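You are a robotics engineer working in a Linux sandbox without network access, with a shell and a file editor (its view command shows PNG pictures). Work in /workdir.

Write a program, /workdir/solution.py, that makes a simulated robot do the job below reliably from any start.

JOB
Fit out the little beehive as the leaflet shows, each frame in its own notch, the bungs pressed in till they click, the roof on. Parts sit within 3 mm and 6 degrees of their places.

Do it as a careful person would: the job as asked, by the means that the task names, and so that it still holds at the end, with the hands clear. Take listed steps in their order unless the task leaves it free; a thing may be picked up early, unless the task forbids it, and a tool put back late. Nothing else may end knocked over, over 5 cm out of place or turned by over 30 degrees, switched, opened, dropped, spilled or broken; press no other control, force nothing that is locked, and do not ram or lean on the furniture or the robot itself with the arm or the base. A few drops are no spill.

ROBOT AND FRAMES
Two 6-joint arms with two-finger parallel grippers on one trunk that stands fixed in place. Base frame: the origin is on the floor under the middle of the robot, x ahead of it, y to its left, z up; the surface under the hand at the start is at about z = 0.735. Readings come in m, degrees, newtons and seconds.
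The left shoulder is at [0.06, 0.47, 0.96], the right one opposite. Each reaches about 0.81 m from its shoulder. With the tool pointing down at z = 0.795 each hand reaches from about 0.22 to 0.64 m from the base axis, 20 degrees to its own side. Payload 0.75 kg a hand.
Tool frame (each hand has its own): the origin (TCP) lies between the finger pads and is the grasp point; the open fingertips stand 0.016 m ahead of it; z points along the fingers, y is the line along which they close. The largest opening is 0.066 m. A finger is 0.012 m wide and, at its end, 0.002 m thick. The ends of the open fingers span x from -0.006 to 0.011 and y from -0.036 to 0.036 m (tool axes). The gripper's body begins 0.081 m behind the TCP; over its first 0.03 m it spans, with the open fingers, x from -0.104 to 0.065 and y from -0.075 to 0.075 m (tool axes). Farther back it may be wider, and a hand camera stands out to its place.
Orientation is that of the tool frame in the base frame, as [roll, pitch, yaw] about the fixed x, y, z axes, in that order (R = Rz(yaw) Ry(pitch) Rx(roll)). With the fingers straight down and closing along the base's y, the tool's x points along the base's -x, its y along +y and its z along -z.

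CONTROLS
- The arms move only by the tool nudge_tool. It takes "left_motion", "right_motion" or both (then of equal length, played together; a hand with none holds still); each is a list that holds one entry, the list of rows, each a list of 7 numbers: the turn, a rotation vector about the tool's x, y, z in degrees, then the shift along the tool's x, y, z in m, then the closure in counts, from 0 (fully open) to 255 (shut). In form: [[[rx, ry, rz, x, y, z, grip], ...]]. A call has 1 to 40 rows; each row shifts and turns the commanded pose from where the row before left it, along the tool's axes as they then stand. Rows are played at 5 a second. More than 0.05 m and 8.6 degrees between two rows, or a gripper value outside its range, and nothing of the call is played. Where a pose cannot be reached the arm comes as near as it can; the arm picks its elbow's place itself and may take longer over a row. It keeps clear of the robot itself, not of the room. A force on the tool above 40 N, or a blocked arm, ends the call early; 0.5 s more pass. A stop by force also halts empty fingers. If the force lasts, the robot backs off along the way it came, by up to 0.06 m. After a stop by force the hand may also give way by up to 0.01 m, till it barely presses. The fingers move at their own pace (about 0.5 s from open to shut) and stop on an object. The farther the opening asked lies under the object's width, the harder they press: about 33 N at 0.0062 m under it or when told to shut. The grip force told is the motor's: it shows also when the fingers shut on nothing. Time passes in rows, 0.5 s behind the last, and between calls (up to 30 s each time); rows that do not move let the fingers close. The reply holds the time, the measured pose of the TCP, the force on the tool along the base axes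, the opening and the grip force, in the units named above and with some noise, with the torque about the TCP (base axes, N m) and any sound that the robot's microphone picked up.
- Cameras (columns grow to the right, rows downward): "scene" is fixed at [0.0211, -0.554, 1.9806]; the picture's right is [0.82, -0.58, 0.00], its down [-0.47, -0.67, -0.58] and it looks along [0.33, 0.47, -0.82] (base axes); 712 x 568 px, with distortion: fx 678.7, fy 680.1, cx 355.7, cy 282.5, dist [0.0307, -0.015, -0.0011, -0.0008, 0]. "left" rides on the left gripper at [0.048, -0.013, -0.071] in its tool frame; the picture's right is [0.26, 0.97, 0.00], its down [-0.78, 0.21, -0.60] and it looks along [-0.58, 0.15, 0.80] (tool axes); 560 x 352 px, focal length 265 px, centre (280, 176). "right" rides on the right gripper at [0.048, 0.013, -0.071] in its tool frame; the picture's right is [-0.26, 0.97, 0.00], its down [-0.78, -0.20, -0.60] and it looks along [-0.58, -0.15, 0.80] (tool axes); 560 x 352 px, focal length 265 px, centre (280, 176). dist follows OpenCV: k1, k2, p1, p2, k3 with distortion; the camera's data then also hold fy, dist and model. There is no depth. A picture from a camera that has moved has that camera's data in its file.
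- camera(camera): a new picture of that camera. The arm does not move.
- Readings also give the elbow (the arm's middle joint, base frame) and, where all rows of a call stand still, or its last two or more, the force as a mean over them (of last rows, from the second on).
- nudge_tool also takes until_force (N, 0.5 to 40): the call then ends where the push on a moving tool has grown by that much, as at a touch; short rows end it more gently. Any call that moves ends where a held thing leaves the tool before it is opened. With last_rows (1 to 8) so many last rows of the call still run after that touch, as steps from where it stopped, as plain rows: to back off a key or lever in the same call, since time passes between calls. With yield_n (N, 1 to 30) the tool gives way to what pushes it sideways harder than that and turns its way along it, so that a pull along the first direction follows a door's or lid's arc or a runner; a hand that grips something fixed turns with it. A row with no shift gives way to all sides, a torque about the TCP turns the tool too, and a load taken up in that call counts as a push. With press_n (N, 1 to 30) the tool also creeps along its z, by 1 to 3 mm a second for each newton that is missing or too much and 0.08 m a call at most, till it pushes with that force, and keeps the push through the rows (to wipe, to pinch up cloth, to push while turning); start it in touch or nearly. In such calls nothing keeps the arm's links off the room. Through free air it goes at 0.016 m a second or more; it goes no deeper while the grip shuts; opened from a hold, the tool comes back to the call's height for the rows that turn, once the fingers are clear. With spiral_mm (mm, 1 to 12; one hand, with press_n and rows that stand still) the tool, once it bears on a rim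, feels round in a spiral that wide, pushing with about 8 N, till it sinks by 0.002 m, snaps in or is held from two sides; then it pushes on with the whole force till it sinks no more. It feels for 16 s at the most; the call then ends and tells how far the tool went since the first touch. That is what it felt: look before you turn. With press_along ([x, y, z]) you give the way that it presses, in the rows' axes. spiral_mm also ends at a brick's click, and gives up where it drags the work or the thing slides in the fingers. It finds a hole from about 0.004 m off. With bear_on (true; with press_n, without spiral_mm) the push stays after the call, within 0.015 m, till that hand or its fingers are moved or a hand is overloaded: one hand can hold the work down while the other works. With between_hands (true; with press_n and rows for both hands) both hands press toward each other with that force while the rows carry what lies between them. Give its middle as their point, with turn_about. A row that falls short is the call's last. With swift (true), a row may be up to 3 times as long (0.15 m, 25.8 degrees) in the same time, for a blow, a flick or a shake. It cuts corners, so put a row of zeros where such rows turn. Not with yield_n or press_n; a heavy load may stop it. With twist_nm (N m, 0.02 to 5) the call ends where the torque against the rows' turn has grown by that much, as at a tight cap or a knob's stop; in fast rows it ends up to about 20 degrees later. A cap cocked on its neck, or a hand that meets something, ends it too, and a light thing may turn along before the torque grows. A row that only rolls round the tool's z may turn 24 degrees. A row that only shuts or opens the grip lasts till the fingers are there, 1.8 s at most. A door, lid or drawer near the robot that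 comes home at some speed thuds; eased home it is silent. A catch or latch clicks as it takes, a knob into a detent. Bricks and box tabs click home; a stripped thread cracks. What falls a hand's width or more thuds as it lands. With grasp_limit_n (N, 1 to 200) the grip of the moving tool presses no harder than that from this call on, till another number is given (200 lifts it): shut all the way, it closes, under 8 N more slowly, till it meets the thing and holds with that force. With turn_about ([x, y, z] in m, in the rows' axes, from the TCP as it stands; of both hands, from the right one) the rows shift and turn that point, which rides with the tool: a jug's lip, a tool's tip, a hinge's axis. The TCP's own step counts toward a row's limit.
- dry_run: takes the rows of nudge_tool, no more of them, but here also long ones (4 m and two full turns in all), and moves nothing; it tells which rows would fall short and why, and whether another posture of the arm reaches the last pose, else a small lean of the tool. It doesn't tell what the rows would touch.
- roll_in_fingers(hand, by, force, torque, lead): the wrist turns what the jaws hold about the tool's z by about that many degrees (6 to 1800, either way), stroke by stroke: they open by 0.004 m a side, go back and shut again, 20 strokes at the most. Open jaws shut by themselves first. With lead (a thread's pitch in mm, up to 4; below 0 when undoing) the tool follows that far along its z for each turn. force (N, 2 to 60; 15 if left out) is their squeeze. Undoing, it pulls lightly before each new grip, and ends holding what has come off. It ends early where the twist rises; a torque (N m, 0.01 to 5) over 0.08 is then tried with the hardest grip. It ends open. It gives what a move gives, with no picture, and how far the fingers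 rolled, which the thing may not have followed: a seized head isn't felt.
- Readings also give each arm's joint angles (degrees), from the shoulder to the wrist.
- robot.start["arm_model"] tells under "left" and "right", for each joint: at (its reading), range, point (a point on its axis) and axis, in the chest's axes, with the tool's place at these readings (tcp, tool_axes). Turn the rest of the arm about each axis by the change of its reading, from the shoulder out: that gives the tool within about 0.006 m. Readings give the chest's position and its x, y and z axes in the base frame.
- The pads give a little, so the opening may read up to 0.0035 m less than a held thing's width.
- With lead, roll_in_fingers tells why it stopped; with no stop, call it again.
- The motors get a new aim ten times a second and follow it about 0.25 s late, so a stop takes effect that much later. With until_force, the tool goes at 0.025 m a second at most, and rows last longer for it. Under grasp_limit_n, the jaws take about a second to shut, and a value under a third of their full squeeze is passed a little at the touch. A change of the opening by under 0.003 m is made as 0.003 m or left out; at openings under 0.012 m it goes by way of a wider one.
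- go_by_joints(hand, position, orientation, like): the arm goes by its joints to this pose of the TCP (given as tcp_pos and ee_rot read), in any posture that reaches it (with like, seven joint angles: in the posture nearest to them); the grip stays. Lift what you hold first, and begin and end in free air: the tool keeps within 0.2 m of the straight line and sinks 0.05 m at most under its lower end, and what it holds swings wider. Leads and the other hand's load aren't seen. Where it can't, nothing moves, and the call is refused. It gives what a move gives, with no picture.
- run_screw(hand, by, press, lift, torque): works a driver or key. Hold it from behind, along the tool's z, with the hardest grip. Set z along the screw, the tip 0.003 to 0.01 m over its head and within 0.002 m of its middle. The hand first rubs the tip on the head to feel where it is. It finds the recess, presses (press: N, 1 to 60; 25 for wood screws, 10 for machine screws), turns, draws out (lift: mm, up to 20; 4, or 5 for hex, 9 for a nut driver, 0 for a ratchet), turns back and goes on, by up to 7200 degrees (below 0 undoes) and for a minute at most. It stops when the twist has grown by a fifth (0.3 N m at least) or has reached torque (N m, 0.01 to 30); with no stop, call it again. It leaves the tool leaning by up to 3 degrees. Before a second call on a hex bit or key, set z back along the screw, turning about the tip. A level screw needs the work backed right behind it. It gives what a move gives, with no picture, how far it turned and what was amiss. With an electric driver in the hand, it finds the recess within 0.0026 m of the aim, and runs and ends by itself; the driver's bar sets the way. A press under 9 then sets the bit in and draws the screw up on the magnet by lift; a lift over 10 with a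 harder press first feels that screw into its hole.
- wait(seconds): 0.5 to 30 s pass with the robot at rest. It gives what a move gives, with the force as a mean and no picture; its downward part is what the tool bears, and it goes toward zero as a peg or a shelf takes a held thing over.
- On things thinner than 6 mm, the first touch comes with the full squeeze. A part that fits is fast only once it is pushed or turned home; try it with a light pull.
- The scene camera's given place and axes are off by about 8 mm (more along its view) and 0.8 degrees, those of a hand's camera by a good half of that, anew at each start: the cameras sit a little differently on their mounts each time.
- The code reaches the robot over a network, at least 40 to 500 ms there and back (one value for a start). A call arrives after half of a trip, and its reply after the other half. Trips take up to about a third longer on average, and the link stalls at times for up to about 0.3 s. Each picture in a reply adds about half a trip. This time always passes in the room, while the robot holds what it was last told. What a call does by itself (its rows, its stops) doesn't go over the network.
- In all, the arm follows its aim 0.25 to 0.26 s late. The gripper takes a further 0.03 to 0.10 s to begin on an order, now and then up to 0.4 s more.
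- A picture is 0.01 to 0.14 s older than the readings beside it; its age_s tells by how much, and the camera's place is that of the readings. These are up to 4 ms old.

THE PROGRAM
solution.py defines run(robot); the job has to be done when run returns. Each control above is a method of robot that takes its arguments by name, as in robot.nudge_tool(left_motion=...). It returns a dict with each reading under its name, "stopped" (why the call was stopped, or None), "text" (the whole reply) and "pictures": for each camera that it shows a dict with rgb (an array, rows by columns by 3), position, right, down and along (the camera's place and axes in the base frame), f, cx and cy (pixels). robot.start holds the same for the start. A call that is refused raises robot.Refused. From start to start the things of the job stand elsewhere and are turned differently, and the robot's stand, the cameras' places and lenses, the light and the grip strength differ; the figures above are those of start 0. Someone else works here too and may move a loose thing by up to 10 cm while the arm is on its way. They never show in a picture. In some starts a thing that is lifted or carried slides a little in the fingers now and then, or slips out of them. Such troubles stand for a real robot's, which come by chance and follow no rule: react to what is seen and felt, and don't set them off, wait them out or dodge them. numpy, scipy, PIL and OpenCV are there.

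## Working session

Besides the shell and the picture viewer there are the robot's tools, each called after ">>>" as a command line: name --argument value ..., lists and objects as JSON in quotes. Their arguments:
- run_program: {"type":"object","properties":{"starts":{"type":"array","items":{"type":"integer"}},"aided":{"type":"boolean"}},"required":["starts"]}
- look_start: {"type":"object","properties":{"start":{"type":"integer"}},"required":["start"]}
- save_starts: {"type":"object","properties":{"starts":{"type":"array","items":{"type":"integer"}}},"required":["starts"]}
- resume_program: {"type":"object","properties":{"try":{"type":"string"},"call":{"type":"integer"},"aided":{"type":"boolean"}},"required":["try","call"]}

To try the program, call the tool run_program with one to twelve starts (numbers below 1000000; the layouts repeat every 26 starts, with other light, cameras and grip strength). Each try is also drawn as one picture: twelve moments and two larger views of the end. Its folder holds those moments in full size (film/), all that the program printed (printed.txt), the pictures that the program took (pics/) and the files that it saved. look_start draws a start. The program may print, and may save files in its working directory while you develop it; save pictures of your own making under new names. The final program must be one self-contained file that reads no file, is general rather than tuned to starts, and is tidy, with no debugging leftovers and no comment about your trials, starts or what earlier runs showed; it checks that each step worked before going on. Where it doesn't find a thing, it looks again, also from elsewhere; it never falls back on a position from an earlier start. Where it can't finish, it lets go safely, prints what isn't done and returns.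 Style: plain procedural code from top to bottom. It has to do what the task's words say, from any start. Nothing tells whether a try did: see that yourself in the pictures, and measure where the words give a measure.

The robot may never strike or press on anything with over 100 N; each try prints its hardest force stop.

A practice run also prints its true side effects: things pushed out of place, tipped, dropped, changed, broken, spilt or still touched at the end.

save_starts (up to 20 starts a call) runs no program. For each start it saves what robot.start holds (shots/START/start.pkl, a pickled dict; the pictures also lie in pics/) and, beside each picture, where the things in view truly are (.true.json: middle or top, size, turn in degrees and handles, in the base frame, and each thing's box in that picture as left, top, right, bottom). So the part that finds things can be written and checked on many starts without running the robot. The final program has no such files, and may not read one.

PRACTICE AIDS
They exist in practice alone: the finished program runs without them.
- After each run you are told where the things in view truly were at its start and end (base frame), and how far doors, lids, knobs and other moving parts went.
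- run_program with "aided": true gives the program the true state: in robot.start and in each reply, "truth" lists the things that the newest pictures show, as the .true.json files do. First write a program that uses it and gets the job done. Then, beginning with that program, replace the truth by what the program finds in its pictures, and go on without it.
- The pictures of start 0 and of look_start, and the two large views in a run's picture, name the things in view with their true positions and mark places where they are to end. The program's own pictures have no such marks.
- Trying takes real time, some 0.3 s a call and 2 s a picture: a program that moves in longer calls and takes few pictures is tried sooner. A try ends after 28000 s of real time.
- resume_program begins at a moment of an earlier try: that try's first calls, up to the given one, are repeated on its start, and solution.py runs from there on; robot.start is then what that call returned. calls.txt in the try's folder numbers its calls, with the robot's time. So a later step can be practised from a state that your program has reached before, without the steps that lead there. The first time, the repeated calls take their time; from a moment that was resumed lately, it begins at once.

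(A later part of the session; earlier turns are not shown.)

```bash
cd /workdir && cat src/c_vision.py src/d_arm.py
```

```text
# ---------------------------------------------------------------- fitting shapes to pictures

def project(picture, points):
    """Pixels of points that are given in the camera's frame."""
    depth = np.maximum(points[..., 2], 1e-3)
    x, y = points[..., 0] / depth, points[..., 1] / depth
    if picture.get('dist') is not None:
        k1, k2, p1, p2 = picture['dist'][:4]
        r = np.minimum(x * x + y * y, 1)
        radial = 1 + k1 * r + k2 * r * r
        x, y = x * radial + 2 * p1 * x * y + p2 * (r + 2 * x * x), y * radial + p1 * (r + 2 * y * y) + 2 * p2 * x * y
    return np.stack([picture['f'] * x + picture['cx'], (picture.get('fy') or picture['f']) * y + picture['cy']], -1) - 0.5


def pixel_values(image, pixels, outside):
    column, row = np.moveaxis(np.round(pixels).astype(int), -1, 0)
    height, width = image.shape[:2]
    values = image[np.clip(row, 0, height - 1), np.clip(column, 0, width - 1)]
    values[(column < 2) | (column > width - 3) | (row < 2) | (row > height - 3)] = outside
    return values


def develop(shot):
    """A picture of the robot with what the fitting needs; 'view' takes points into the camera's frame."""
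    axes = Rotation.from_matrix(np.array([shot['right'], shot['down'], shot['along']], float).T).as_matrix()
    return dict(shot, view=inverse(pose(axes, shot['position'])), hidden=np.zeros(shot['rgb'].shape[:2], bool),
                log=cv2.GaussianBlur(np.log(shot['rgb'].astype(np.float32) + 30), (0, 0), 0.7),
                hsv=cv2.cvtColor(cv2.GaussianBlur(shot['rgb'].astype(np.float32), (0, 0), 1), cv2.COLOR_RGB2HSV))


def mask_of(picture, solids, T):
    """The pixels that solids at the pose T cover."""
    mask = np.zeros(picture['rgb'].shape[:2], np.uint8)
    for _, corners in solids:
        local = apply(picture['view'] @ T, corners / 1000)
        if local[:, 2].max() > 0.01:
            cv2.fillConvexPoly(mask, cv2.convexHull(np.clip(project(picture, local), -9000, 9000).round().astype(np.int32)), 1)
    return cv2.dilate(mask, np.ones((5, 5), np.uint8)) > 0


def free_share(model, eye, points):
    """How much of each line of sight from eye to the points is free of the model's solids."""
    planes = model['planes'].astype(np.float32)
    height = (planes[..., :3] @ eye.astype(np.float32) + planes[..., 3])[..., None]
    rise = planes[..., :3] @ (points - eye).T.astype(np.float32)
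    crossing = -height / np.where(rise == 0, np.float32(1e-12), rise)
    entry = np.where(rise < 0, crossing, 0).max(1)
    return np.where(entry < np.where(rise >= 0, crossing, 1).min(1), entry, 1).min(0)


def unscreened(eye, points, screens):
    """Which of the points can be seen from eye past the screens (model, pose)."""
    seen = np.ones(len(points), bool)
    for model, T in screens:
        seen[seen] = free_share(model, apply(inverse(T), [eye])[0], apply(inverse(T), points[seen])) == 1
    return seen


def shown(picture, model, T, screens=(), in_view=True):
    """Edge points of the model at the pose T that the camera can see, about three pixels apart."""
    local = picture['view'] @ T
    eye = inverse(local)[:3, 3]
    points = apply(local, model['points'])
    pixels = project(picture, points)
    first, second = (((eye - model['points']) * model[face]).sum(1) > 0 for face in ('first', 'second'))
    good = (points[:, 2] > 0.015) & (~model['smooth'] | (first != second)) & (first | second | ~model['convex'])
    if in_view:
        good &= ~pixel_values(picture['hidden'], pixels, True)
    index = np.flatnonzero(good)
    size = np.linalg.norm(project(picture, points[index] + model['along'][index] @ local[:3, :3].T) - pixels[index], axis=1)
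    index = index[np.diff(np.floor(np.cumsum(np.minimum(size / 3, 1))), prepend=0) > 0]
    lifted = apply(T, model['points'][index] + model['outward'][index])
    return index[unscreened(inverse(picture['view'])[:3, 3], lifted, [(model, T), *screens])]


def edge_offsets(picture, model, T, index, reach):
    """For each edge point: pixels to the nearest edge of the picture, its strength, and how a step of T moves the point."""
    local = picture['view'] @ T
    points = apply(local, model['points'][index])
    pixels = project(picture, points)
    tangent = project(picture, points + 0.1 * model['along'][index] @ local[:3, :3].T) - pixels
    tangent /= np.linalg.norm(tangent, axis=1, keepdims=True) + 1e-12
    normal = np.c_[-tangent[:, 1], tangent[:, 0]]
    slope = np.c_[normal, -(normal * points[:, :2]).sum(1) / points[:, 2]] * (picture['f'] / points[:, 2:]) @ local[:3, :3]
    ticks = np.arange(-reach - 1, reach + 1.01, 0.5)
    line = pixels[:, None] + ticks[:, None] * normal[:, None]
    profile = sum(cv2.remap(picture['log'], (line + side * tangent[:, None]).astype(np.float32), None, cv2.INTER_LINEAR,
                            borderMode=cv2.BORDER_REPLICATE) for side in (-1.2, 0, 1.2))
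    contrast = np.linalg.norm(profile[:, 2:] - profile[:, :-2], axis=2) / 3
    before, here, after, ticks = contrast[:, :-2], contrast[:, 1:-1], contrast[:, 2:], ticks[2:-2]
    peak = (here >= before) & (here > after) & (here > 0.03) & ~pixel_values(picture['hidden'], line[:, 2:-2], True)
    merit = peak * np.sqrt(np.minimum(here, 0.6)) * np.exp(-0.5 * (ticks / (0.6 * reach)) ** 2)
    best = np.arange(len(index)), merit.argmax(1)
    found = merit[best] > 0
    offset = ticks[best[1]] + 0.25 * (before - after)[best] / np.minimum((before - 2 * here + after)[best], -1e-6)
    return found * offset, found * np.minimum(here[best] / 0.15, 1), np.c_[slope, np.cross(model['points'][index], slope)]


def refine(views, T, expected, doubt, reaches=(8, 5, 3, 2, 2)):
    """Fits a pose to the edges in views (picture, model, screens), given what was expected and with what covariance."""
    prior = np.linalg.inv(doubt)
    for number, reach in enumerate(reaches):
        if number % 2 == 0:
            indices = [shown(picture, model, T, screens) for picture, model, screens in views]
        found = [edge_offsets(picture, model, T, index, reach) for (picture, model, _), index in zip(views, indices) if len(index)]
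        if not found:
            return dict(pose=expected, doubt=doubt, score=0.0, count=0, strain=0.0)
        offset, strength, jacobian = map(np.concatenate, zip(*found))
        away, step = as_step(inverse(expected) @ T), np.zeros(6)
        for scale in (0.5, 0.5, 0.3, 0.3):
            weight = strength / (1 + ((offset - jacobian @ step) / (scale * reach)) ** 2) ** 2 * 2 / reach ** 2
            information = jacobian.T * weight @ jacobian + prior
            step = np.linalg.solve(information, jacobian.T * weight @ offset - prior @ away)
        T = T @ as_pose(step)
    score = np.mean(strength * np.exp(-0.5 * ((offset - jacobian @ step) / 0.8) ** 2))
    return dict(pose=T, doubt=np.linalg.inv(information), score=score, count=len(offset), strain=(away + step) @ prior @ (away + step))


def edge_maps(picture, blur):
    """How near each pixel lies to an edge, for each of twelve directions."""
    if ('edges', blur) not in picture:
        across, down = cv2.Sobel(picture['log'], -1, 1, 0) / 8, cv2.Sobel(picture['log'], -1, 0, 1) / 8
        a, b, c = (across * across).sum(2), (down * down).sum(2), (across * down).sum(2)
        strength, angle = np.clip((np.sqrt(a + b) - 0.02) / 0.1, 0, 1) * ~picture['hidden'], np.arctan2(2 * c, a - b)
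        disc = cv2.getStructuringElement(cv2.MORPH_ELLIPSE, (2 * blur + 1, 2 * blur + 1))
        maps = [cv2.GaussianBlur(strength * np.maximum(np.cos(angle - k * np.float32(np.pi / 6)), 0) ** 6, (0, 0), 0.8) for k in range(12)]
        maps = np.dstack([cv2.GaussianBlur(cv2.dilate(one, disc), (0, 0), 0.6 * blur) for one in maps])
        maps[picture['hidden']] = maps[:2] = maps[-2:] = maps[:, :2] = maps[:, -2:] = 0.2
        picture['edges', blur] = maps
    return picture['edges', blur]


def rough_scores(picture, model, poses, index, blur):
    """How well these edge points lie on the picture's edges, for many poses."""
    maps, scores = edge_maps(picture, blur), []
    index = index[::len(index) // 90 + 1]
    for first in range(0, len(poses), 4000):
        local = (picture['view'] @ poses[first:first + 4000]).astype(np.float32)
        pixels = project(picture, apply(local, model['points'][index].astype(np.float32)))
        tangent = project(picture, apply(local, (model['points'] + model['along'])[index].astype(np.float32))) - pixels
        direction = np.round(np.arctan2(tangent[..., 0], -tangent[..., 1]) * (12 / np.pi)).astype(int) % 12
        column, row = (np.clip(pixels[..., k] + 0.5, 0, maps.shape[1 - k] - 1).astype(int) for k in (0, 1))
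        scores.append(maps[row, column, direction].sum(1) / max(len(index), 1))
    return np.concatenate(scores)


def search(views, expected, doubt, tries=3000, keep=5):
    """Like refine, but it first tries many poses that the covariance allows."""
    poses = expected @ as_pose(random.normal(size=(tries, 6)) @ np.linalg.cholesky(doubt).T)
    scores = sum(rough_scores(picture, model, poses, shown(picture, model, expected, screens), 4) for picture, model, screens in views)
    starts = [expected, *poses[np.argsort(-scores)[:keep]]]
    return max((refine(views, start, expected, doubt, (10, 8, 5, 3, 2, 2)) for start in starts),
               key=lambda fit: (fit['score'] - 0.3) * fit['count'] - fit['strain'] / 2)


# ---------------------------------------------------------------- the arms

HANDS = ('left', 'right')
OTHER = {'left': 'right', 'right': 'left'}
SIDE = {'left': -1, 'right': 1}
UPPER_ARM, FOREARM, TOOL = np.array([0.06, 0, 0.2999]), 0.3, 0.19973
STRAIGHT = np.degrees(np.arctan2(UPPER_ARM[0], UPPER_ARM[2]))
LOWEST, HIGHEST = np.array([-175, -104, 15, -175, 8, -175]), np.array([175, 70, 178, 175, 126, 175])
OPEN = 0.066
arms = {}


def shoulder(hand):
    return np.array([0.06, -0.47 * SIDE[hand], 0.96])


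def linkage(hand, q):
    """Elbow, wrist and tool pose that an arm without faults has at the joint angles q."""
    q = np.moveaxis(q, -1, 0)
    upper = turn(2, SIDE[hand] * q[0]) @ turn(1, q[1])
    lower = upper @ turn(1, q[2])
    elbow = shoulder(hand) + upper @ UPPER_ARM
    wrist = elbow + FOREARM * lower[..., 2]
    R = lower @ turn(2, SIDE[hand] * q[3]) @ turn(1, q[4]) @ turn(2, SIDE[hand] * q[5])
    return elbow, wrist, pose(R, wrist + TOOL * R[..., 2])


def tool_pose(hand, q=None):
    """Where the tool truly is when the joints read q, or as they read now."""
    arm = arms[hand]
    return arm['base'] @ linkage(hand, (arm['q'] if q is None else q) + arm['offsets'])[2] @ arm['flange']


def joints_for(hand, T):
    """Joint readings that bring the tool truly to the poses T; a straight elbow means out of reach."""
    arm = arms[hand]
    T = inverse(arm['base']) @ T @ inverse(arm['flange'])
    x, y, z = np.moveaxis(T[..., :3, 3] - TOOL * T[..., :3, 2] - shoulder(hand), -1, 0)
    upper, square = np.linalg.norm(UPPER_ARM), x * x + y * y + z * z
    bend = np.arccos(np.clip((square - upper ** 2 - FOREARM ** 2) / (2 * upper * FOREARM), -1, 1))
    lift = np.arctan2(np.hypot(x, y), z) - np.arctan2(FOREARM * np.sin(bend), upper + FOREARM * np.cos(bend))
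    waist = np.arctan2(y, x)
    M = np.swapaxes(turn(2, np.degrees(waist)) @ turn(1, np.degrees(lift + bend)), -1, -2) @ T[..., :3, :3]
    q = np.degrees(np.stack([waist, lift, bend, np.arctan2(M[..., 1, 2], M[..., 0, 2]), np.arccos(np.clip(M[..., 2, 2], -1, 1)),
                             np.arctan2(M[..., 2, 1], -M[..., 2, 0])], -1))
    return q * [SIDE[hand], 1, 1, SIDE[hand], 1, SIDE[hand]] + [0, -STRAIGHT, STRAIGHT, 0, 0, 0] - arm['offsets']


def joint_room(q):
    """Degrees left to the nearest limit of a joint."""
    return np.minimum(q - LOWEST, HIGHEST - q).min(-1)


def derivative(function, values, size=0.01):
    """Steps in its own frame that the pose function(values) makes for a change of each value."""
    back = inverse(function(values))
    return np.array([as_step(back @ function(values + size * unit)) for unit in np.eye(len(values))]).T / size


def note_pose(hand, read):
    """Sharpens the coarse joint readings with the finer reading of the tool's pose."""
    arm, noise = arms[hand], spread(0.1, 0.05)
    jacobian = derivative(lambda q: linkage(hand, q)[2], arm['q']) / noise[:, None]
    miss = as_step(inverse(linkage(hand, arm['q'])[2]) @ read) / noise
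    arm['q'] = arm['q'] + np.linalg.solve(jacobian.T @ jacobian + np.eye(6) / 0.06 ** 2, jacobian.T @ miss)


def read_pose(hand, reply):
    return pose(Rotation.from_euler('xyz', reply[hand + '_ee_rot'], degrees=True).as_matrix(), reply[hand + '_tcp_pos'])


def note_readings(reply):
    for hand, arm in arms.items():
        arm['q'], arm['width'] = np.delete(reply[hand + '_joint angles'], 2), reply[hand + '_grip_width']
        note_pose(hand, read_pose(hand, reply))
    return reply


def lag(hand, q, way):
    """How far the soft joints rest from their command after moving this way (1, -1, or 0 for the middle)."""
    T = linkage(hand, q)[2]
    lever = np.hypot(*(T[:3, 3] - 0.12 * T[:3, 2] - shoulder(hand))[:2])
    forward = np.array([-0.1, 1.3 * lever - 0.45, -0.2, -0.15, -0.05, -0.15])
    backward = np.array([0.1, 5.4 * lever - 0.05, 0.75, 0.15, 0.35, 0.15])
    return (forward + backward + way * (forward - backward)) / 2


def grip_counts(width):
    return int(round(255 * (1 - np.clip(width / OPEN, 0, 1))))


def send(robot, hand, commands, **options):
    """Leads the arm's command through these joint angles, a row each, or more where a row would be too long."""
    arm, rows, reached = arms[hand], [], []
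    for command in commands:
        start = reached[-1] if reached else arm['command']
        length, angle = apart(linkage(hand, start)[2], linkage(hand, command)[2])
        count = int(max(length / 0.04, angle / 7, np.abs(command - start).max() / 9)) + 1
        way = np.linspace(start, command, count + 1)
        poses = linkage(hand, way)[2]
        steps = as_step(inverse(poses[:-1]) @ poses[1:])
        rows += np.c_[np.degrees(steps[:, 3:]), steps[:, :3], np.full(count, grip_counts(arm['grip']))].tolist()
        reached += list(way[1:])
    arm['sounds'] = ''
    for first in range(0, len(rows), 40):
        reply = note_readings(robot.nudge_tool(**{hand + '_motion': [rows[first:first + 40]]}, **options))
        arm['command'] = reached[:first + 40][-1]
        arm['sounds'] += str(reply.get('sounds') or reply['text'])
        if reply['stopped']:
            arm['command'] = arm['q'] - lag(hand, arm['q'], 0)
            return False
    return True


def follow(robot, hand, path, touching=False):
    """Moves the joints along a path, taking up their play wherever one of them turns back."""
    arm = arms[hand]
    before = last = arm['q']
    behind, way, commands = before - arm['command'], np.zeros(6), []
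    for q in path:
        way = np.where(np.abs(q - last) > 0.02, np.sign(q - last), way)
        needed = np.where(way != 0, lag(hand, q, way), behind)
        if np.abs(needed - behind).max() > 0.6:
            commands.append(last - behind - 0.9 * (needed - behind))
        commands.append(q - needed)
        last, behind = q, needed
    done = send(robot, hand, commands)
    if done and not touching:
        behind = arm['q'] - arm['command']
        possible = np.clip(behind, lag(hand, arm['q'], 1), lag(hand, arm['q'], -1))
        moved = (way != 0) & (np.ptp(np.vstack([before, path[:-1], arm['q']]), axis=0) > 0.1)
        arm['command'] = arm['command'] + 0.8 * (behind - np.where(moved, lag(hand, arm['q'], way), possible))
    return done


def eased(start, end, hand):
    """Joint angles from start to end, slow at both ends."""
    length, angle = apart(tool_pose(hand, start), tool_pose(hand, end))
    count = int(max(length / 0.028, angle / 5, np.abs(end - start).max() / 5.5)) + 2
    return start + (end - start) * (1 - np.cos(np.linspace(0, np.pi, count + 1)[1:, None])) / 2


def slide(robot, hand, target, pace=0.008, touching=False):
    """Moves the tool straight to a pose near by."""
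    start = tool_pose(hand)
    length, angle = apart(start, target)
    path = joints_for(hand, between(start, target, int(max(length / pace, angle / 3)) + 1))
    return follow(robot, hand, np.clip(path, LOWEST, HIGHEST), touching)


def set_grip(robot, hand, width, **options):
    arms[hand]['grip'] = width
    return send(robot, hand, [arms[hand]['command']], **options)


def start_arms(robot):
    for hand in HANDS:
        camera = inverse(develop(robot.start['pictures'][hand])['view'] @ read_pose(hand, robot.start))
        arms[hand] = dict(base=np.eye(4), offsets=np.zeros(6), flange=np.eye(4), given_camera=camera, camera=camera,
                          grip=OPEN, held=None)
    note_readings(robot.start)
    for hand, arm in arms.items():
        arm['command'] = arm['q'] - lag(hand, arm['q'], 0)
```

```bash
cd /workdir && cat src/e_space.py src/f_look.py
```

```text
# ---------------------------------------------------------------- keeping clear of the room

things = {}
FINGER_POINTS = np.vstack([surface_points(finger_solids(0)[:1], 7), surface_points(finger_solids(0)[1:3], 16)])
BODY_POINTS = surface_points(HAND_BODY, 22)


class Trouble(Exception):
    """A step that did not work out."""


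def put_thing(name, kind, T):
    things[name] = dict(things.get(name, {}), kind=kind, pose=T)


def model_of(name):
    return MODELS[things[name]['kind']]


def standing(*but):
    """The things whose place is known and that no hand holds."""
    held = [arm['held'] for arm in arms.values()]
    return [name for name, thing in things.items() if thing['pose'] is not None and name not in held and name not in but]


def hand_points(width):
    """Points on the hand, and the room to leave around each."""
    finger = FINGER_POINTS + Y * width / 2
    points = np.vstack([finger, finger * [1, -1, 1], BODY_POINTS])
    return points, np.clip(-0.06 * points[:, 2], 0, 0.005)


def distance_to(model, points, far):
    """How far points in the model's frame lie outside the boxes round its solids, up to far."""
    boxes, points = model['boxes'].astype(np.float32), points.astype(np.float32)
    distance = np.maximum(boxes[:, 0].min(0) - points, points - boxes[:, 1].max(0)).max(-1)
    x, y, z = points[distance < far].T.copy()
    least = np.full(len(x), far, np.float32)
    for (x0, y0, z0), (x1, y1, z1) in boxes:
        least = np.minimum(least, np.maximum.reduce([x0 - x, x - x1, y0 - y, y - y1, z0 - z, z - z1]))
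    distance[distance < far] = least
    return np.minimum(distance, far)


def room_around(points, pad, but=(), far=0.05):
    """For sets of points (sets, points, 3): the least distance of each set to the standing things, up to far."""
    room = np.full(len(points), far)
    low, high = points.min(1), points.max(1)
    for name in standing(*but):
        model, T = model_of(name), things[name]['pose']
        corners = apply(T, box(*np.c_[model['boxes'][:, 0].min(0), model['boxes'][:, 1].max(0)].ravel()))
        near = np.maximum(corners.min(0) - high, low - corners.max(0)).max(1) < far + np.max(pad)
        if near.any():
            distance = distance_to(model, apply(inverse(T), points[near]), far + np.max(pad)) - pad
            room[near] = np.minimum(room[near], distance.min(1))
    return room


def arm_points(hand, q, width=None, load=None):
    """Points on the forearm, the hand and what it carries (kind, pose in the tool), with the room to leave around each."""
    arm = arms[hand]
    points, pad = hand_points(arm['grip'] if width is None else width)
    if load is None and arm['held']:
        load = things[arm['held']]['kind'], things[arm['held']]['in tool']
    if load:
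        carried = apply(load[1], MODELS[load[0]]['points'][::5])
        points, pad = np.vstack([points, carried]), np.r_[pad, np.zeros(len(carried))]
    elbow, wrist, _ = linkage(hand, q + arm['offsets'])
    forearm = apply(arm['base'], elbow[:, None] + np.linspace(0, 1, 8)[:, None] * (wrist - elbow)[:, None])
    return np.concatenate([apply(tool_pose(hand, q), points), forearm], 1), np.r_[pad, np.full(8, 0.045)]


def clearance(hand, q, width=None, load=None, but=()):
    """The least distance to the room and to the other arm, for each of many sets of joint angles."""
    points, pad = arm_points(hand, q, width, load)
    other, other_pad = arm_points(OTHER[hand], arms[OTHER[hand]]['q'][None])
    gap = KDTree(other[0]).query(points[:, ::-3], distance_upper_bound=0.15)
    gap = gap[0] - np.r_[other_pad, 0][gap[1]] - pad[::-3] - 0.03
    return np.minimum(room_around(points, pad, but), gap.min(1))


def raised(hand, q, height):
    """Joint angles with the hand so much higher, and drawn in as far as that takes."""
    T = shift(Z * height) @ tool_pose(hand, q)
    out = T[:3, 3] - TOOL * T[:3, 2] - apply(arms[hand]['base'], [shoulder(hand)])[0]
    T[:2, 3] += out[:2] * min(0, np.sqrt(max(0.58 ** 2 - out[2] ** 2, 0.01)) / np.hypot(*out[:2]) - 1)
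    higher = joints_for(hand, T)
    if joint_room(higher) < 0 or np.abs(higher - q)[3:].max() > 60:
        higher[3:] = q[3:]
    return np.clip(higher, LOWEST, HIGHEST)


def way_is_clear(hand, stations, margin):
    q = np.vstack([stations[0], *(eased(a, b, hand) for a, b in zip(stations, stations[1:]))])
    q = np.vstack([np.stack([q[:-1], (q[:-1] + q[1:]) / 2], 1).reshape(-1, 6), q[-1]])
    gone = np.r_[0, np.cumsum(np.linalg.norm(np.diff(tool_pose(hand, q)[:, :3, 3], axis=0), axis=1))]
    room = clearance(hand, q)
    needed = np.minimum(np.minimum(room[0] + 0.1 * gone, room[-1] + 0.1 * (gone[-1] - gone)), margin)
    return (room > needed - 0.002).all()


def travel(robot, hand, goal):
    """Takes the arm to these joint angles through free air."""
    start = arms[hand]['q']
    heights = sorted(itertools.product((0, 0.04, 0.09, 0.15, 0.22), repeat=2), key=sum)
    ways = [[start, *(raised(hand, q, up) for q, up in zip((start, goal), ups) if up), goal] for ups in heights]
    for _ in range(60):
        first, last = (raised(hand, q, random.uniform(0.02, 0.2)) for q in (start, goal))
        middle = (first + last) / 2 + random.normal(size=6) * [12, 10, 15, 25, 20, 25] - [0, 15, -10, 0, 0, 0]
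        ways.append([start, first, np.clip(middle, LOWEST, HIGHEST), last, goal])
    way = next((way for margin in (0.025, 0.008) for way in ways if way_is_clear(hand, way, margin)), None)
    if way is None:
        raise Trouble('the %s arm finds no free way' % hand)
    if not follow(robot, hand, np.vstack([eased(a, b, hand) for a, b in zip(way, way[1:])])):
        raise Trouble('the %s arm was stopped on its way' % hand)


def park(robot, hand):
    resting = np.array([-60, -25, 112, 0, 90, 0])
    if np.abs(arms[hand]['q'] - resting).max() > 5:
        travel(robot, hand, resting)


# ---------------------------------------------------------------- looking, and calibrating on the hive

BOARD_TOP, BOARD_THICKNESS = 0.744, 0.009
FAULTS = np.r_[1, 1, 1, 3, 2, 3, spread([18, 18, 6], 0.7), spread(1.5, 0.3)]
scene = {}


def photograph(robot, camera):
    picture = develop(robot.camera(camera=camera)['pictures'][camera])
    if camera in arms:
        arm = arms[camera]
        note_pose(camera, inverse(arm['given_camera'] @ picture['view']))
        picture.update(q=arm['q'], width=arm['width'])
        place_picture(picture, camera)
    else:
        picture['view'] = scene.get('view', picture['view'])
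    for hand, arm in arms.items():
        if hand != camera and (arm['held'] or camera == 'scene'):
            picture['hidden'] |= mask_of(picture, finger_solids(arm['width']) + HAND_BODY, tool_pose(hand))
    return picture


def place_picture(picture, hand):
    tool = tool_pose(hand, picture['q'])
    picture['view'] = inverse(tool @ arms[hand]['camera'])
    picture['hidden'] = mask_of(picture, finger_solids(picture['width']), tool)


def screens(*but):
    """What may stand in the way of a look."""
    held = [(model_of(arm['held']), tool_pose(hand) @ things[arm['held']]['in tool'])
            for hand, arm in arms.items() if arm['held'] not in (None, *but)]
    return held + [(model_of(name), things[name]['pose']) for name in standing('table', 'board', 'stand', 'clutter', *but)]


def viewpoints(hand, target, distances, elevations, count=2500):
    """Joint angles from which the hand's camera looks past the fingers at the target."""
    azimuth, roll = random.uniform(-180, 180, (2, count))
    sight = turn(2, azimuth) @ turn(1, 90 + random.uniform(*elevations, count)) @ turn(2, roll)
    camera = pose(sight @ turn(0, -17), target - sight[:, :, 2] * random.uniform(*distances, (count, 1)))
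    q = joints_for(hand, camera @ inverse(arms[hand]['camera']))
    return q[(joint_room(q) > 8) & (np.abs(q[:, 3]) < 110)]


def sets_level(T, height):
    return pose(turn(2, np.degrees(np.arctan2(T[1, 0] - T[0, 1], T[0, 0] + T[1, 1]))), [T[0, 3], T[1, 3], height])


def find_hive(robot):
    """Finds the hive in the scene camera's picture. From here on, all places are reckoned from it."""
    for _ in range(3):
        picture = photograph(robot, 'scene')
        x, y, yaw = (v.ravel() for v in np.meshgrid(np.arange(0.4, 0.7, 0.007), np.arange(-0.3, 0.3, 0.007), np.arange(-16, 17, 4)))
        poses = pose(turn(2, yaw), np.c_[x, y, np.full(len(x), BOARD_TOP)])
        scores = rough_scores(picture, MODELS['hive'], poses, shown(picture, MODELS['hive'], poses[len(poses) // 2]), 2)
        fits = []
        for start in poses[np.argsort(-scores)[:12]]:
            doubt = covariance([10, 10, 1], [0.2, 0.2, 3]) + covariance(8, 0.6, inverse(picture['view'] @ start))
            fits.append((refine([(picture, MODELS['hive'], ())], start, start, doubt, (5, 4, 3, 2, 2)), start, doubt))
        fit, start, doubt = max(fits, key=lambda one: one[0]['score'])
        if fit['score'] > 0.4:
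            break
    else:
        raise Trouble('the hive was not found')
    views = [(picture, MODELS['hive'], ()), (picture, MODELS['board'], [(MODELS['hive'], fit['pose'])])]
    seen = refine(views, fit['pose'], start, doubt, (5, 4, 3, 2, 2))['pose']
    hive = sets_level(seen, BOARD_TOP)
    scene['view'] = picture['view'] = picture['view'] @ seen @ inverse(hive)
    for name in ('hive', 'board', 'table', 'clutter'):
        put_thing(name, name, hive)
    put_thing('leaflet', 'leaflet', hive @ pose(turn(1, 32), [0.17, 0, -BOARD_THICKNESS]))
    return picture


def calibrate_camera(hand, pictures):
    """Finds the camera's true place on the hand from the outlines of the fingers."""
    views, given = [], arms[hand]['given_camera']
    for picture in pictures:
        model = build_model(finger_solids(picture['width']), gap=0.5)
        tips = (model['stuff'] == 'wedge') & (model['points'][:, 2] > -0.036)
        model.update({key: value[tips] for key, value in model.items() if len(value) == len(tips)}, smooth=tips[tips])
        views.append((dict(picture, view=np.eye(4), hidden=np.zeros_like(picture['hidden'])), model, ()))
    fit = search(views, inverse(given), covariance(3.5, 0.3, given), 6000, 8)
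    arms[hand]['camera'] = inverse(fit['pose'])
    return fit['score'] > 0.6


def hive_in_camera(hand, q, faults):
    """Gives the arm these faults, in units of their usual size; returns where its camera would see the hive."""
    arm, values = arms[hand], faults * FAULTS
    arm.update(offsets=values[:6], base=shift(shoulder(hand)) @ as_pose(values[6:12]) @ shift(-shoulder(hand)),
               flange=as_pose(values[12:]))
    return inverse(tool_pose(hand, q) @ arm['camera']) @ things['hive']['pose']


def fit_faults(hand, sightings):
    """The arm's faults that explain the sightings of the hive best, their covariance, and each sighting's misfit."""
    faults = np.zeros(len(FAULTS))
    for round_ in range(7):
        information, pull, misfits = np.eye(len(faults)), -faults, []
        for q, seen, doubt in sightings:
            jacobian = derivative(lambda values: hive_in_camera(hand, q, values), faults)
            miss, weight = as_step(inverse(hive_in_camera(hand, q, faults)) @ seen), np.linalg.inv(doubt)
            misfits.append(miss @ weight @ miss)
            weight = weight / (1 + misfits[-1] / 20 * (round_ > 2))
            information, pull = information + jacobian.T @ weight @ jacobian, pull + jacobian.T @ weight @ miss
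        faults = faults + np.linalg.solve(information, pull)
    return faults, np.linalg.inv(information), np.array(misfits)


def telling_views(hand, count):
    """Views of the hive that together tell most about the arm's faults, in a handy order."""
    candidates = viewpoints(hand, apply(things['hive']['pose'], [[-0.02, 0, 0.08]])[0], (0.2, 0.3), (35, 80))
    candidates = candidates[clearance(hand, candidates, OPEN) > 0.04][:60]
    rows = [derivative(lambda values: hive_in_camera(hand, q, values), np.zeros(len(FAULTS))) / spread(0.4, 0.15)[:, None]
            for q in candidates]
    hive_in_camera(hand, arms[hand]['q'], np.zeros(len(FAULTS)))
    information, chosen = np.eye(len(FAULTS)), []
    for _ in range(count):
        chosen.append(np.argmax([np.linalg.slogdet(information + row.T @ row)[1] for row in rows]))
        information = information + rows[chosen[-1]].T @ rows[chosen[-1]]
    return sorted(candidates[chosen], key=lambda q: q[5])


def calibrate_arm(robot, hand):
    """Looks at the hive from several sides and works out how the arm and its camera differ from their readings."""
    pictures = []
    for count in (6, 4, 4):
        for q, width in zip(telling_views(hand, count), (OPEN, 0.045, 0.025, 0.035, 0.055, OPEN)):
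            arms[hand]['grip'] = width
            travel(robot, hand, q)
            pictures.append(photograph(robot, hand))
        arms[hand]['grip'] = OPEN
        if not calibrate_camera(hand, pictures):
            continue
        sightings, (faults, doubt, misfits) = [], fit_faults(hand, [])
        for picture in pictures + pictures[:2]:
            jacobian = derivative(lambda values: hive_in_camera(hand, picture['q'], values), faults)
            noise = covariance(0.2, 0.04, inverse(hive_in_camera(hand, picture['q'], faults)))
            place_picture(picture, hand)
            if not any(q is picture['q'] for q, _, _ in sightings):
                fit = search([(picture, MODELS['hive'], ())], things['hive']['pose'], jacobian @ doubt @ jacobian.T + 25 * noise, 8000)
                if fit['score'] > 0.55:
                    sightings.append((picture['q'], picture['view'] @ fit['pose'], fit['doubt'] + noise))
                    faults, doubt, misfits = fit_faults(hand, sightings)
        hive_in_camera(hand, arms[hand]['q'], faults)
        note('misfits', hand, misfits)  #D
        if (misfits < 30).sum() >= 5:
            arms[hand]['open view'] = pictures[0]
            return put_thing('stand', 'stand', arms[hand]['base'])
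    raise Trouble('the %s arm could not be calibrated' % hand)
```

```bash
cd /workdir && cat src/g_find.py
```

```text
# ---------------------------------------------------------------- finding the parts

# Hue, how far it may be off, least and most saturation.
TINTS = {'red': (3, 13, 0.38, 1), 'yellow': (52, 11, 0.25, 1), 'brown': (16, 14, 0.22, 1), 'green': (125, 35, 0.14, 1),
         'teal': (185, 40, 0.05, 1), 'wood': (40, 16, 0.04, 0.7), 'white': (0, 180, 0, 0.14), 'metal': (0, 180, 0, 0.2),
         'black': (0, 180, 0, 0.3)}
FRAMES = ('honey', 'foundation', 'brood')
UPRIGHT, ON_FACE, ON_SIDE, ON_HEAD = np.eye(3), turn(1, 90), turn(0, 90), turn(0, 180)
# The ways in which a part can lie, each with the turn about the upright after which it looks the same.
RESTS = {'block': [(UPRIGHT, 180), (ON_FACE, 360), (ON_SIDE, 360), (ON_HEAD, 180)],
         'landing': [(UPRIGHT, 360), (turn(1, 158), 360), (turn(1, -90), 360), (ON_FACE, 360)],
         'bung': [(UPRIGHT, 1), (ON_FACE, 360), (ON_HEAD, 1)],
         'crown': [(UPRIGHT, 180)], 'roof': [(UPRIGHT, 180)],
         **{kind: [(UPRIGHT, 180), (ON_SIDE, 360)] for kind in (*FRAMES, 'excluder', 'feeder')}}


def corners_of(kind):
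    return np.vstack([corners for _, corners in SOLIDS[kind]]) / 1000


def middle_of(kind):
    return (corners_of(kind).min(0) + corners_of(kind).max(0)) / 2


def resting(kind, R, spots):
    """Poses of a part that is turned by R and lies with its middle over these spots of the ground."""
    offset = -R @ middle_of(kind)
    offset[2] = -(corners_of(kind) @ R[2]).min()
    return pose(R, spots + offset)


def ground(places, *but):
    """The highest points of the standing things over these places."""
    spots, eye = np.c_[places[:, :2], np.full(len(places), 0.6)], np.array([0.5, 0, 60])
    shares = [free_share(model_of(name), apply(inverse(things[name]['pose']), [eye])[0], apply(inverse(things[name]['pose']), spots))
              for name in standing('clutter', *but)]
    return np.c_[places[:, :2], 60 - 59.4 * np.min(shares, 0)]


def spots_around(centre, reach, gap, *but):
    """Spots of the ground within both arms' field."""
    x, y = np.meshgrid(np.arange(0.19, 0.78, gap), np.arange(-0.64, 0.64, gap))
    near = np.hypot(x - centre[0], y - centre[1]) < reach
    spots = ground(np.c_[x[near], y[near]], *but)
    return spots[spots[:, 2] < BOARD_TOP + 0.15]


def in_sight(picture, points):
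    local = apply(picture['view'], points)
    return (local[..., 2] > 0.02) & ~pixel_values(picture['hidden'], project(picture, local), True)


def tinted(picture, tint, points):
    hue, span, least, most = TINTS[tint]
    values = pixel_values(picture['hsv'], project(picture, apply(picture['view'], points)), -1)
    return (np.abs((values[..., 0] - hue + 180) % 360 - 180) <= span) & (values[..., 1] >= least) & (values[..., 1] <= most)


def tint_share(pictures, kind, T, blinds):
    """How much of the part's first solid shows in its colour."""
    tint, corners = SOLIDS[kind][0]
    points = apply(T, (corners.min(0) + np.ptp(corners, axis=0) * list(itertools.product((0.2, 0.5, 0.8), repeat=3))) / 1000)
    hits = [tinted(picture, tint, points)[in_sight(picture, points) & unscreened(inverse(picture['view'])[:3, 3], points, blinds)]
            for picture in pictures]
    return sum(map(np.sum, hits)) / max(sum(map(len, hits)), 1)


def guesses(picture, kind, spots, count):
    """Poses of the part over these spots that the picture's colours and edges suggest, with their scores."""
    tint, corners = SOLIDS[kind][0]
    spots, model, found = spots[in_sight(picture, spots + Z * middle_of(kind)[2])], MODELS[kind], []
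    for rest, period in RESTS[kind]:
        for yaw in np.arange(0, period, min(15, 0.9 / np.ptp(corners_of(kind), axis=0).max())):
            poses = resting(kind, turn(2, yaw) @ rest, spots)
            poses = poses[tinted(picture, tint, apply(poses, [corners.mean(0) / 1000])[:, 0])]
            if len(poses):
                index = shown(picture, model, poses[len(poses) // 2], in_view=False)
                poses = poses[np.argsort(-rough_scores(picture, model, poses, index[::len(index) // 16 + 1], 3))[:150]]
                found += zip(rough_scores(picture, model, poses, index, 2), poses)
    return distinct(sorted(found, key=lambda one: -one[0])[:600], count)


def distinct(scored, count):
    kept = []
    for score, T in scored:
        if len(kept) < count and all(np.linalg.norm(T[:3, 3] - other[:3, 3]) > 0.012 or np.trace(T[:3, :3].T @ other[:3, :3]) < 2.8
                                     for _, other in kept):
            kept.append((score, T))
    return kept


def merit(fit):
    return (fit['score'] - 0.3) * fit['count'] - fit['strain'] / 2


def note_fit(name, fit):
    """Notes where a part lies, not sunk into what it lies on."""
    sunk = min(room_around(apply(fit['pose'], model_of(name)['points'])[None], 0, standing('table', 'board'))[0], 0)
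    things[name].update(pose=shift(-sunk * Z) @ fit['pose'], doubt=fit['doubt'], last=fit['pose'][:3, 3])


def spot_part(name, pictures, centre, reach):
    """Looks for a part in the pictures, within reach of centre, and tells whether it was found."""
    kind, blinds = things[name]['kind'], screens(name)
    spots = spots_around(centre, reach, 0.006, name)
    starts = sorted((guess for picture in pictures for guess in guesses(picture, kind, spots, 6)), key=lambda one: -one[0])
    fits = []
    for _, T in distinct(starts, 20):
        views = [(picture, MODELS[kind], blinds) for picture in pictures if in_sight(picture, apply(T, corners_of(kind))).any()]
        level = shift(middle_of(kind)) @ pose(T[:3, :3].T)
        fit = refine(views, T, T, covariance([5, 5, 4], [8, 8, 12], level), (8, 8, 5, 5, 3, 2, 2))
        room = room_around(apply(fit['pose'], MODELS[kind]['points'])[None], 0, (name, 'clutter'))[0]
        if fit['score'] > 0.55 and fit['count'] > 60 and -0.004 < room < 0.005 and tint_share(pictures, kind, fit['pose'], blinds) > 0.35:
            fits.append(fit)
    if fits:
        note_fit(name, max(fits, key=merit))
    note('spot', name, len(pictures), *([max(fits, key=merit)] if fits else ['NOT FOUND']))  #D
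    return bool(fits)


def spot_held_frames(pictures):
    """Finds the frames and the excluder that stand in the holders of the parts board."""
    board = things['board']['pose']
    stands = [('honey', 'frame holder', board @ shift([0.078, y, 0])) for y in 0.187 + 0.052 * np.arange(5)]
    stands.append(('excluder', 'excluder holder', board @ shift([-0.1, -0.185, 0])))
    for number, (_, holder, T) in enumerate(stands):
        put_thing('holder %d' % number, holder, T)
    for number, (kind, _, T) in enumerate(stands):
        blinds = screens() + [(MODELS[other], U) for other, _, U in stands if U is not T]
        if kind in FRAMES:
            kind = max(FRAMES, key=lambda kind: 0.15 if kind == 'foundation' else tint_share(pictures, kind, T, blinds))
        fit = refine([(picture, MODELS[kind], blinds) for picture in pictures], T, T, covariance([2, 2, 1], 1.5), (5, 5, 3, 2, 2))
        names = [name for name, thing in things.items() if thing['kind'] == kind and thing['pose'] is None]
        note('holder', number, kind, fit)  #D
        if names and fit['score'] > 0.5:
            note_fit(names[0], fit)


def free_hand(robot, hand):
    """Gets the other arm out of this one's way."""
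    if not arms[OTHER[hand]]['held']:
        park(robot, OTHER[hand])


def seen_from(picture, points, blinds):
    eye = inverse(picture['view'])[:3, 3]
    seen = in_sight(picture, points) & (np.linalg.norm(points - eye, axis=1) < 0.42)
    seen[seen] = unscreened(eye, points[seen], blinds)
    return seen


def look_over(robot, points, pictures, count, distances=(0.24, 0.33)):
    """Adds pictures of those of the points that the pictures so far show least."""
    blinds, views = screens(), []
    for hand in HANDS:
        q = viewpoints(hand, points[random.integers(len(points), size=2500)], distances, (50, 85))
        q = q[tool_pose(hand, q)[:, 2, 3] > BOARD_TOP + 0.125][:200]
        for one in q[room_around(*arm_points(hand, q, OPEN)) > 0.02][:120]:
            picture = dict(arms[hand]['open view'], view=inverse(tool_pose(hand, one) @ arms[hand]['camera']))
            views.append((hand, one, seen_from(picture, points, blinds)))
    if not views:
        return pictures
    wanted, chosen = 0.3 ** sum((seen_from(picture, points, blinds) for picture in pictures if 'q' in picture), np.zeros(len(points))), []
    for _ in range(count):
        chosen.append(max(views, key=lambda view: view[2] @ wanted * (1 - np.abs(view[1] - arms[view[0]]['q']).sum() / 3000)))
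        wanted = wanted * 0.3 ** chosen[-1][2]
    for hand, q, _ in sorted(chosen, key=lambda view: (view[0], view[1][5])):
        free_hand(robot, hand)
        arms[hand]['grip'] = OPEN
        travel(robot, hand, q)
        pictures = pictures + [photograph(robot, hand)]
    return pictures


def missing():
    order = ('roof', 'feeder', 'crown', *FRAMES, 'excluder', 'landing', 'block', 'bung')
    return sorted((name for name, thing in things.items() if thing['pose'] is None), key=lambda name: order.index(things[name]['kind']))


def survey(robot, picture):
    """Looks over the whole table and finds the parts."""
    centre = things['hive']['pose'][:3, 3] - 0.1 * X
    spots = spots_around(centre, 0.52, 0.03)
    spots = spots[spots[:, 2] < BOARD_TOP + 0.005]
    pictures = look_over(robot, spots + 0.02 * Z, [picture], 8)
    spot_held_frames(pictures)
    for count in (0, 4, 4):
        if missing():
            pictures = look_over(robot, spots + 0.01 * Z, pictures, count)
        for name in missing():
            spot_part(name, pictures, centre, 1)
    del things['clutter']


def look_for(robot, name):
    """Finds a part anew, near its last place first."""
    centre, pictures = things[name].get('last', things['hive']['pose'][:3, 3]), []
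    for reach, count in ((0.14, 2), (0.14, 2), (0.3, 4), (1, 8)):
        spots = spots_around(centre, reach, reach ** 0.5 / 25)
        pictures = look_over(robot, spots + 0.015 * Z, pictures, count)
        if spot_part(name, pictures, centre, reach):
            return
    raise Trouble('the %s was not found' % name)


def sight(picture, name):
    """Fits a standing thing to one more picture."""
    thing = things[name]
    doubt = thing.get('doubt', 0) + covariance(1.2, 0.8, shift(middle_of(thing['kind'])))
    return search([(picture, model_of(name), screens(name))], thing['pose'], doubt, 500, 2)


def notice_changes(picture):
    """Forgets the places of the parts that the picture should show but does not."""
    for name in standing():
        if 'doubt' in things[name] and np.linalg.norm(apply(picture['view'], [things[name]['pose'][:3, 3]])) < 0.4:
            whole = len(shown(picture, model_of(name), things[name]['pose'], in_view=False))
            if len(shown(picture, model_of(name), things[name]['pose'], screens(name))) > max(25, 0.6 * whole):
                if sight(picture, name)['score'] < 0.35:
                    note('GONE', name, sight(picture, name))  #D
                    things[name]['pose'] = None


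def confirm(robot, name):
    """Makes sure of a part's place, and of those of its neighbours."""
    if things[name]['pose'] is not None:
        points = apply(things[name]['pose'], model_of(name)['points'] + 4 * model_of(name)['outward'])
        for picture in look_over(robot, points[::len(points) // 60 + 1], [], 1, (0.17, 0.26)):
            fit = sight(picture, name)
            note('confirm', name, fit)  #D
            if fit['score'] > 0.5 and fit['strain'] < 30:
                note_fit(name, fit)
                notice_changes(picture)
            else:
                things[name]['pose'] = None
    for other in missing():
        if other == name or things[other].pop('last seen', True):
            look_for(robot, other)
```

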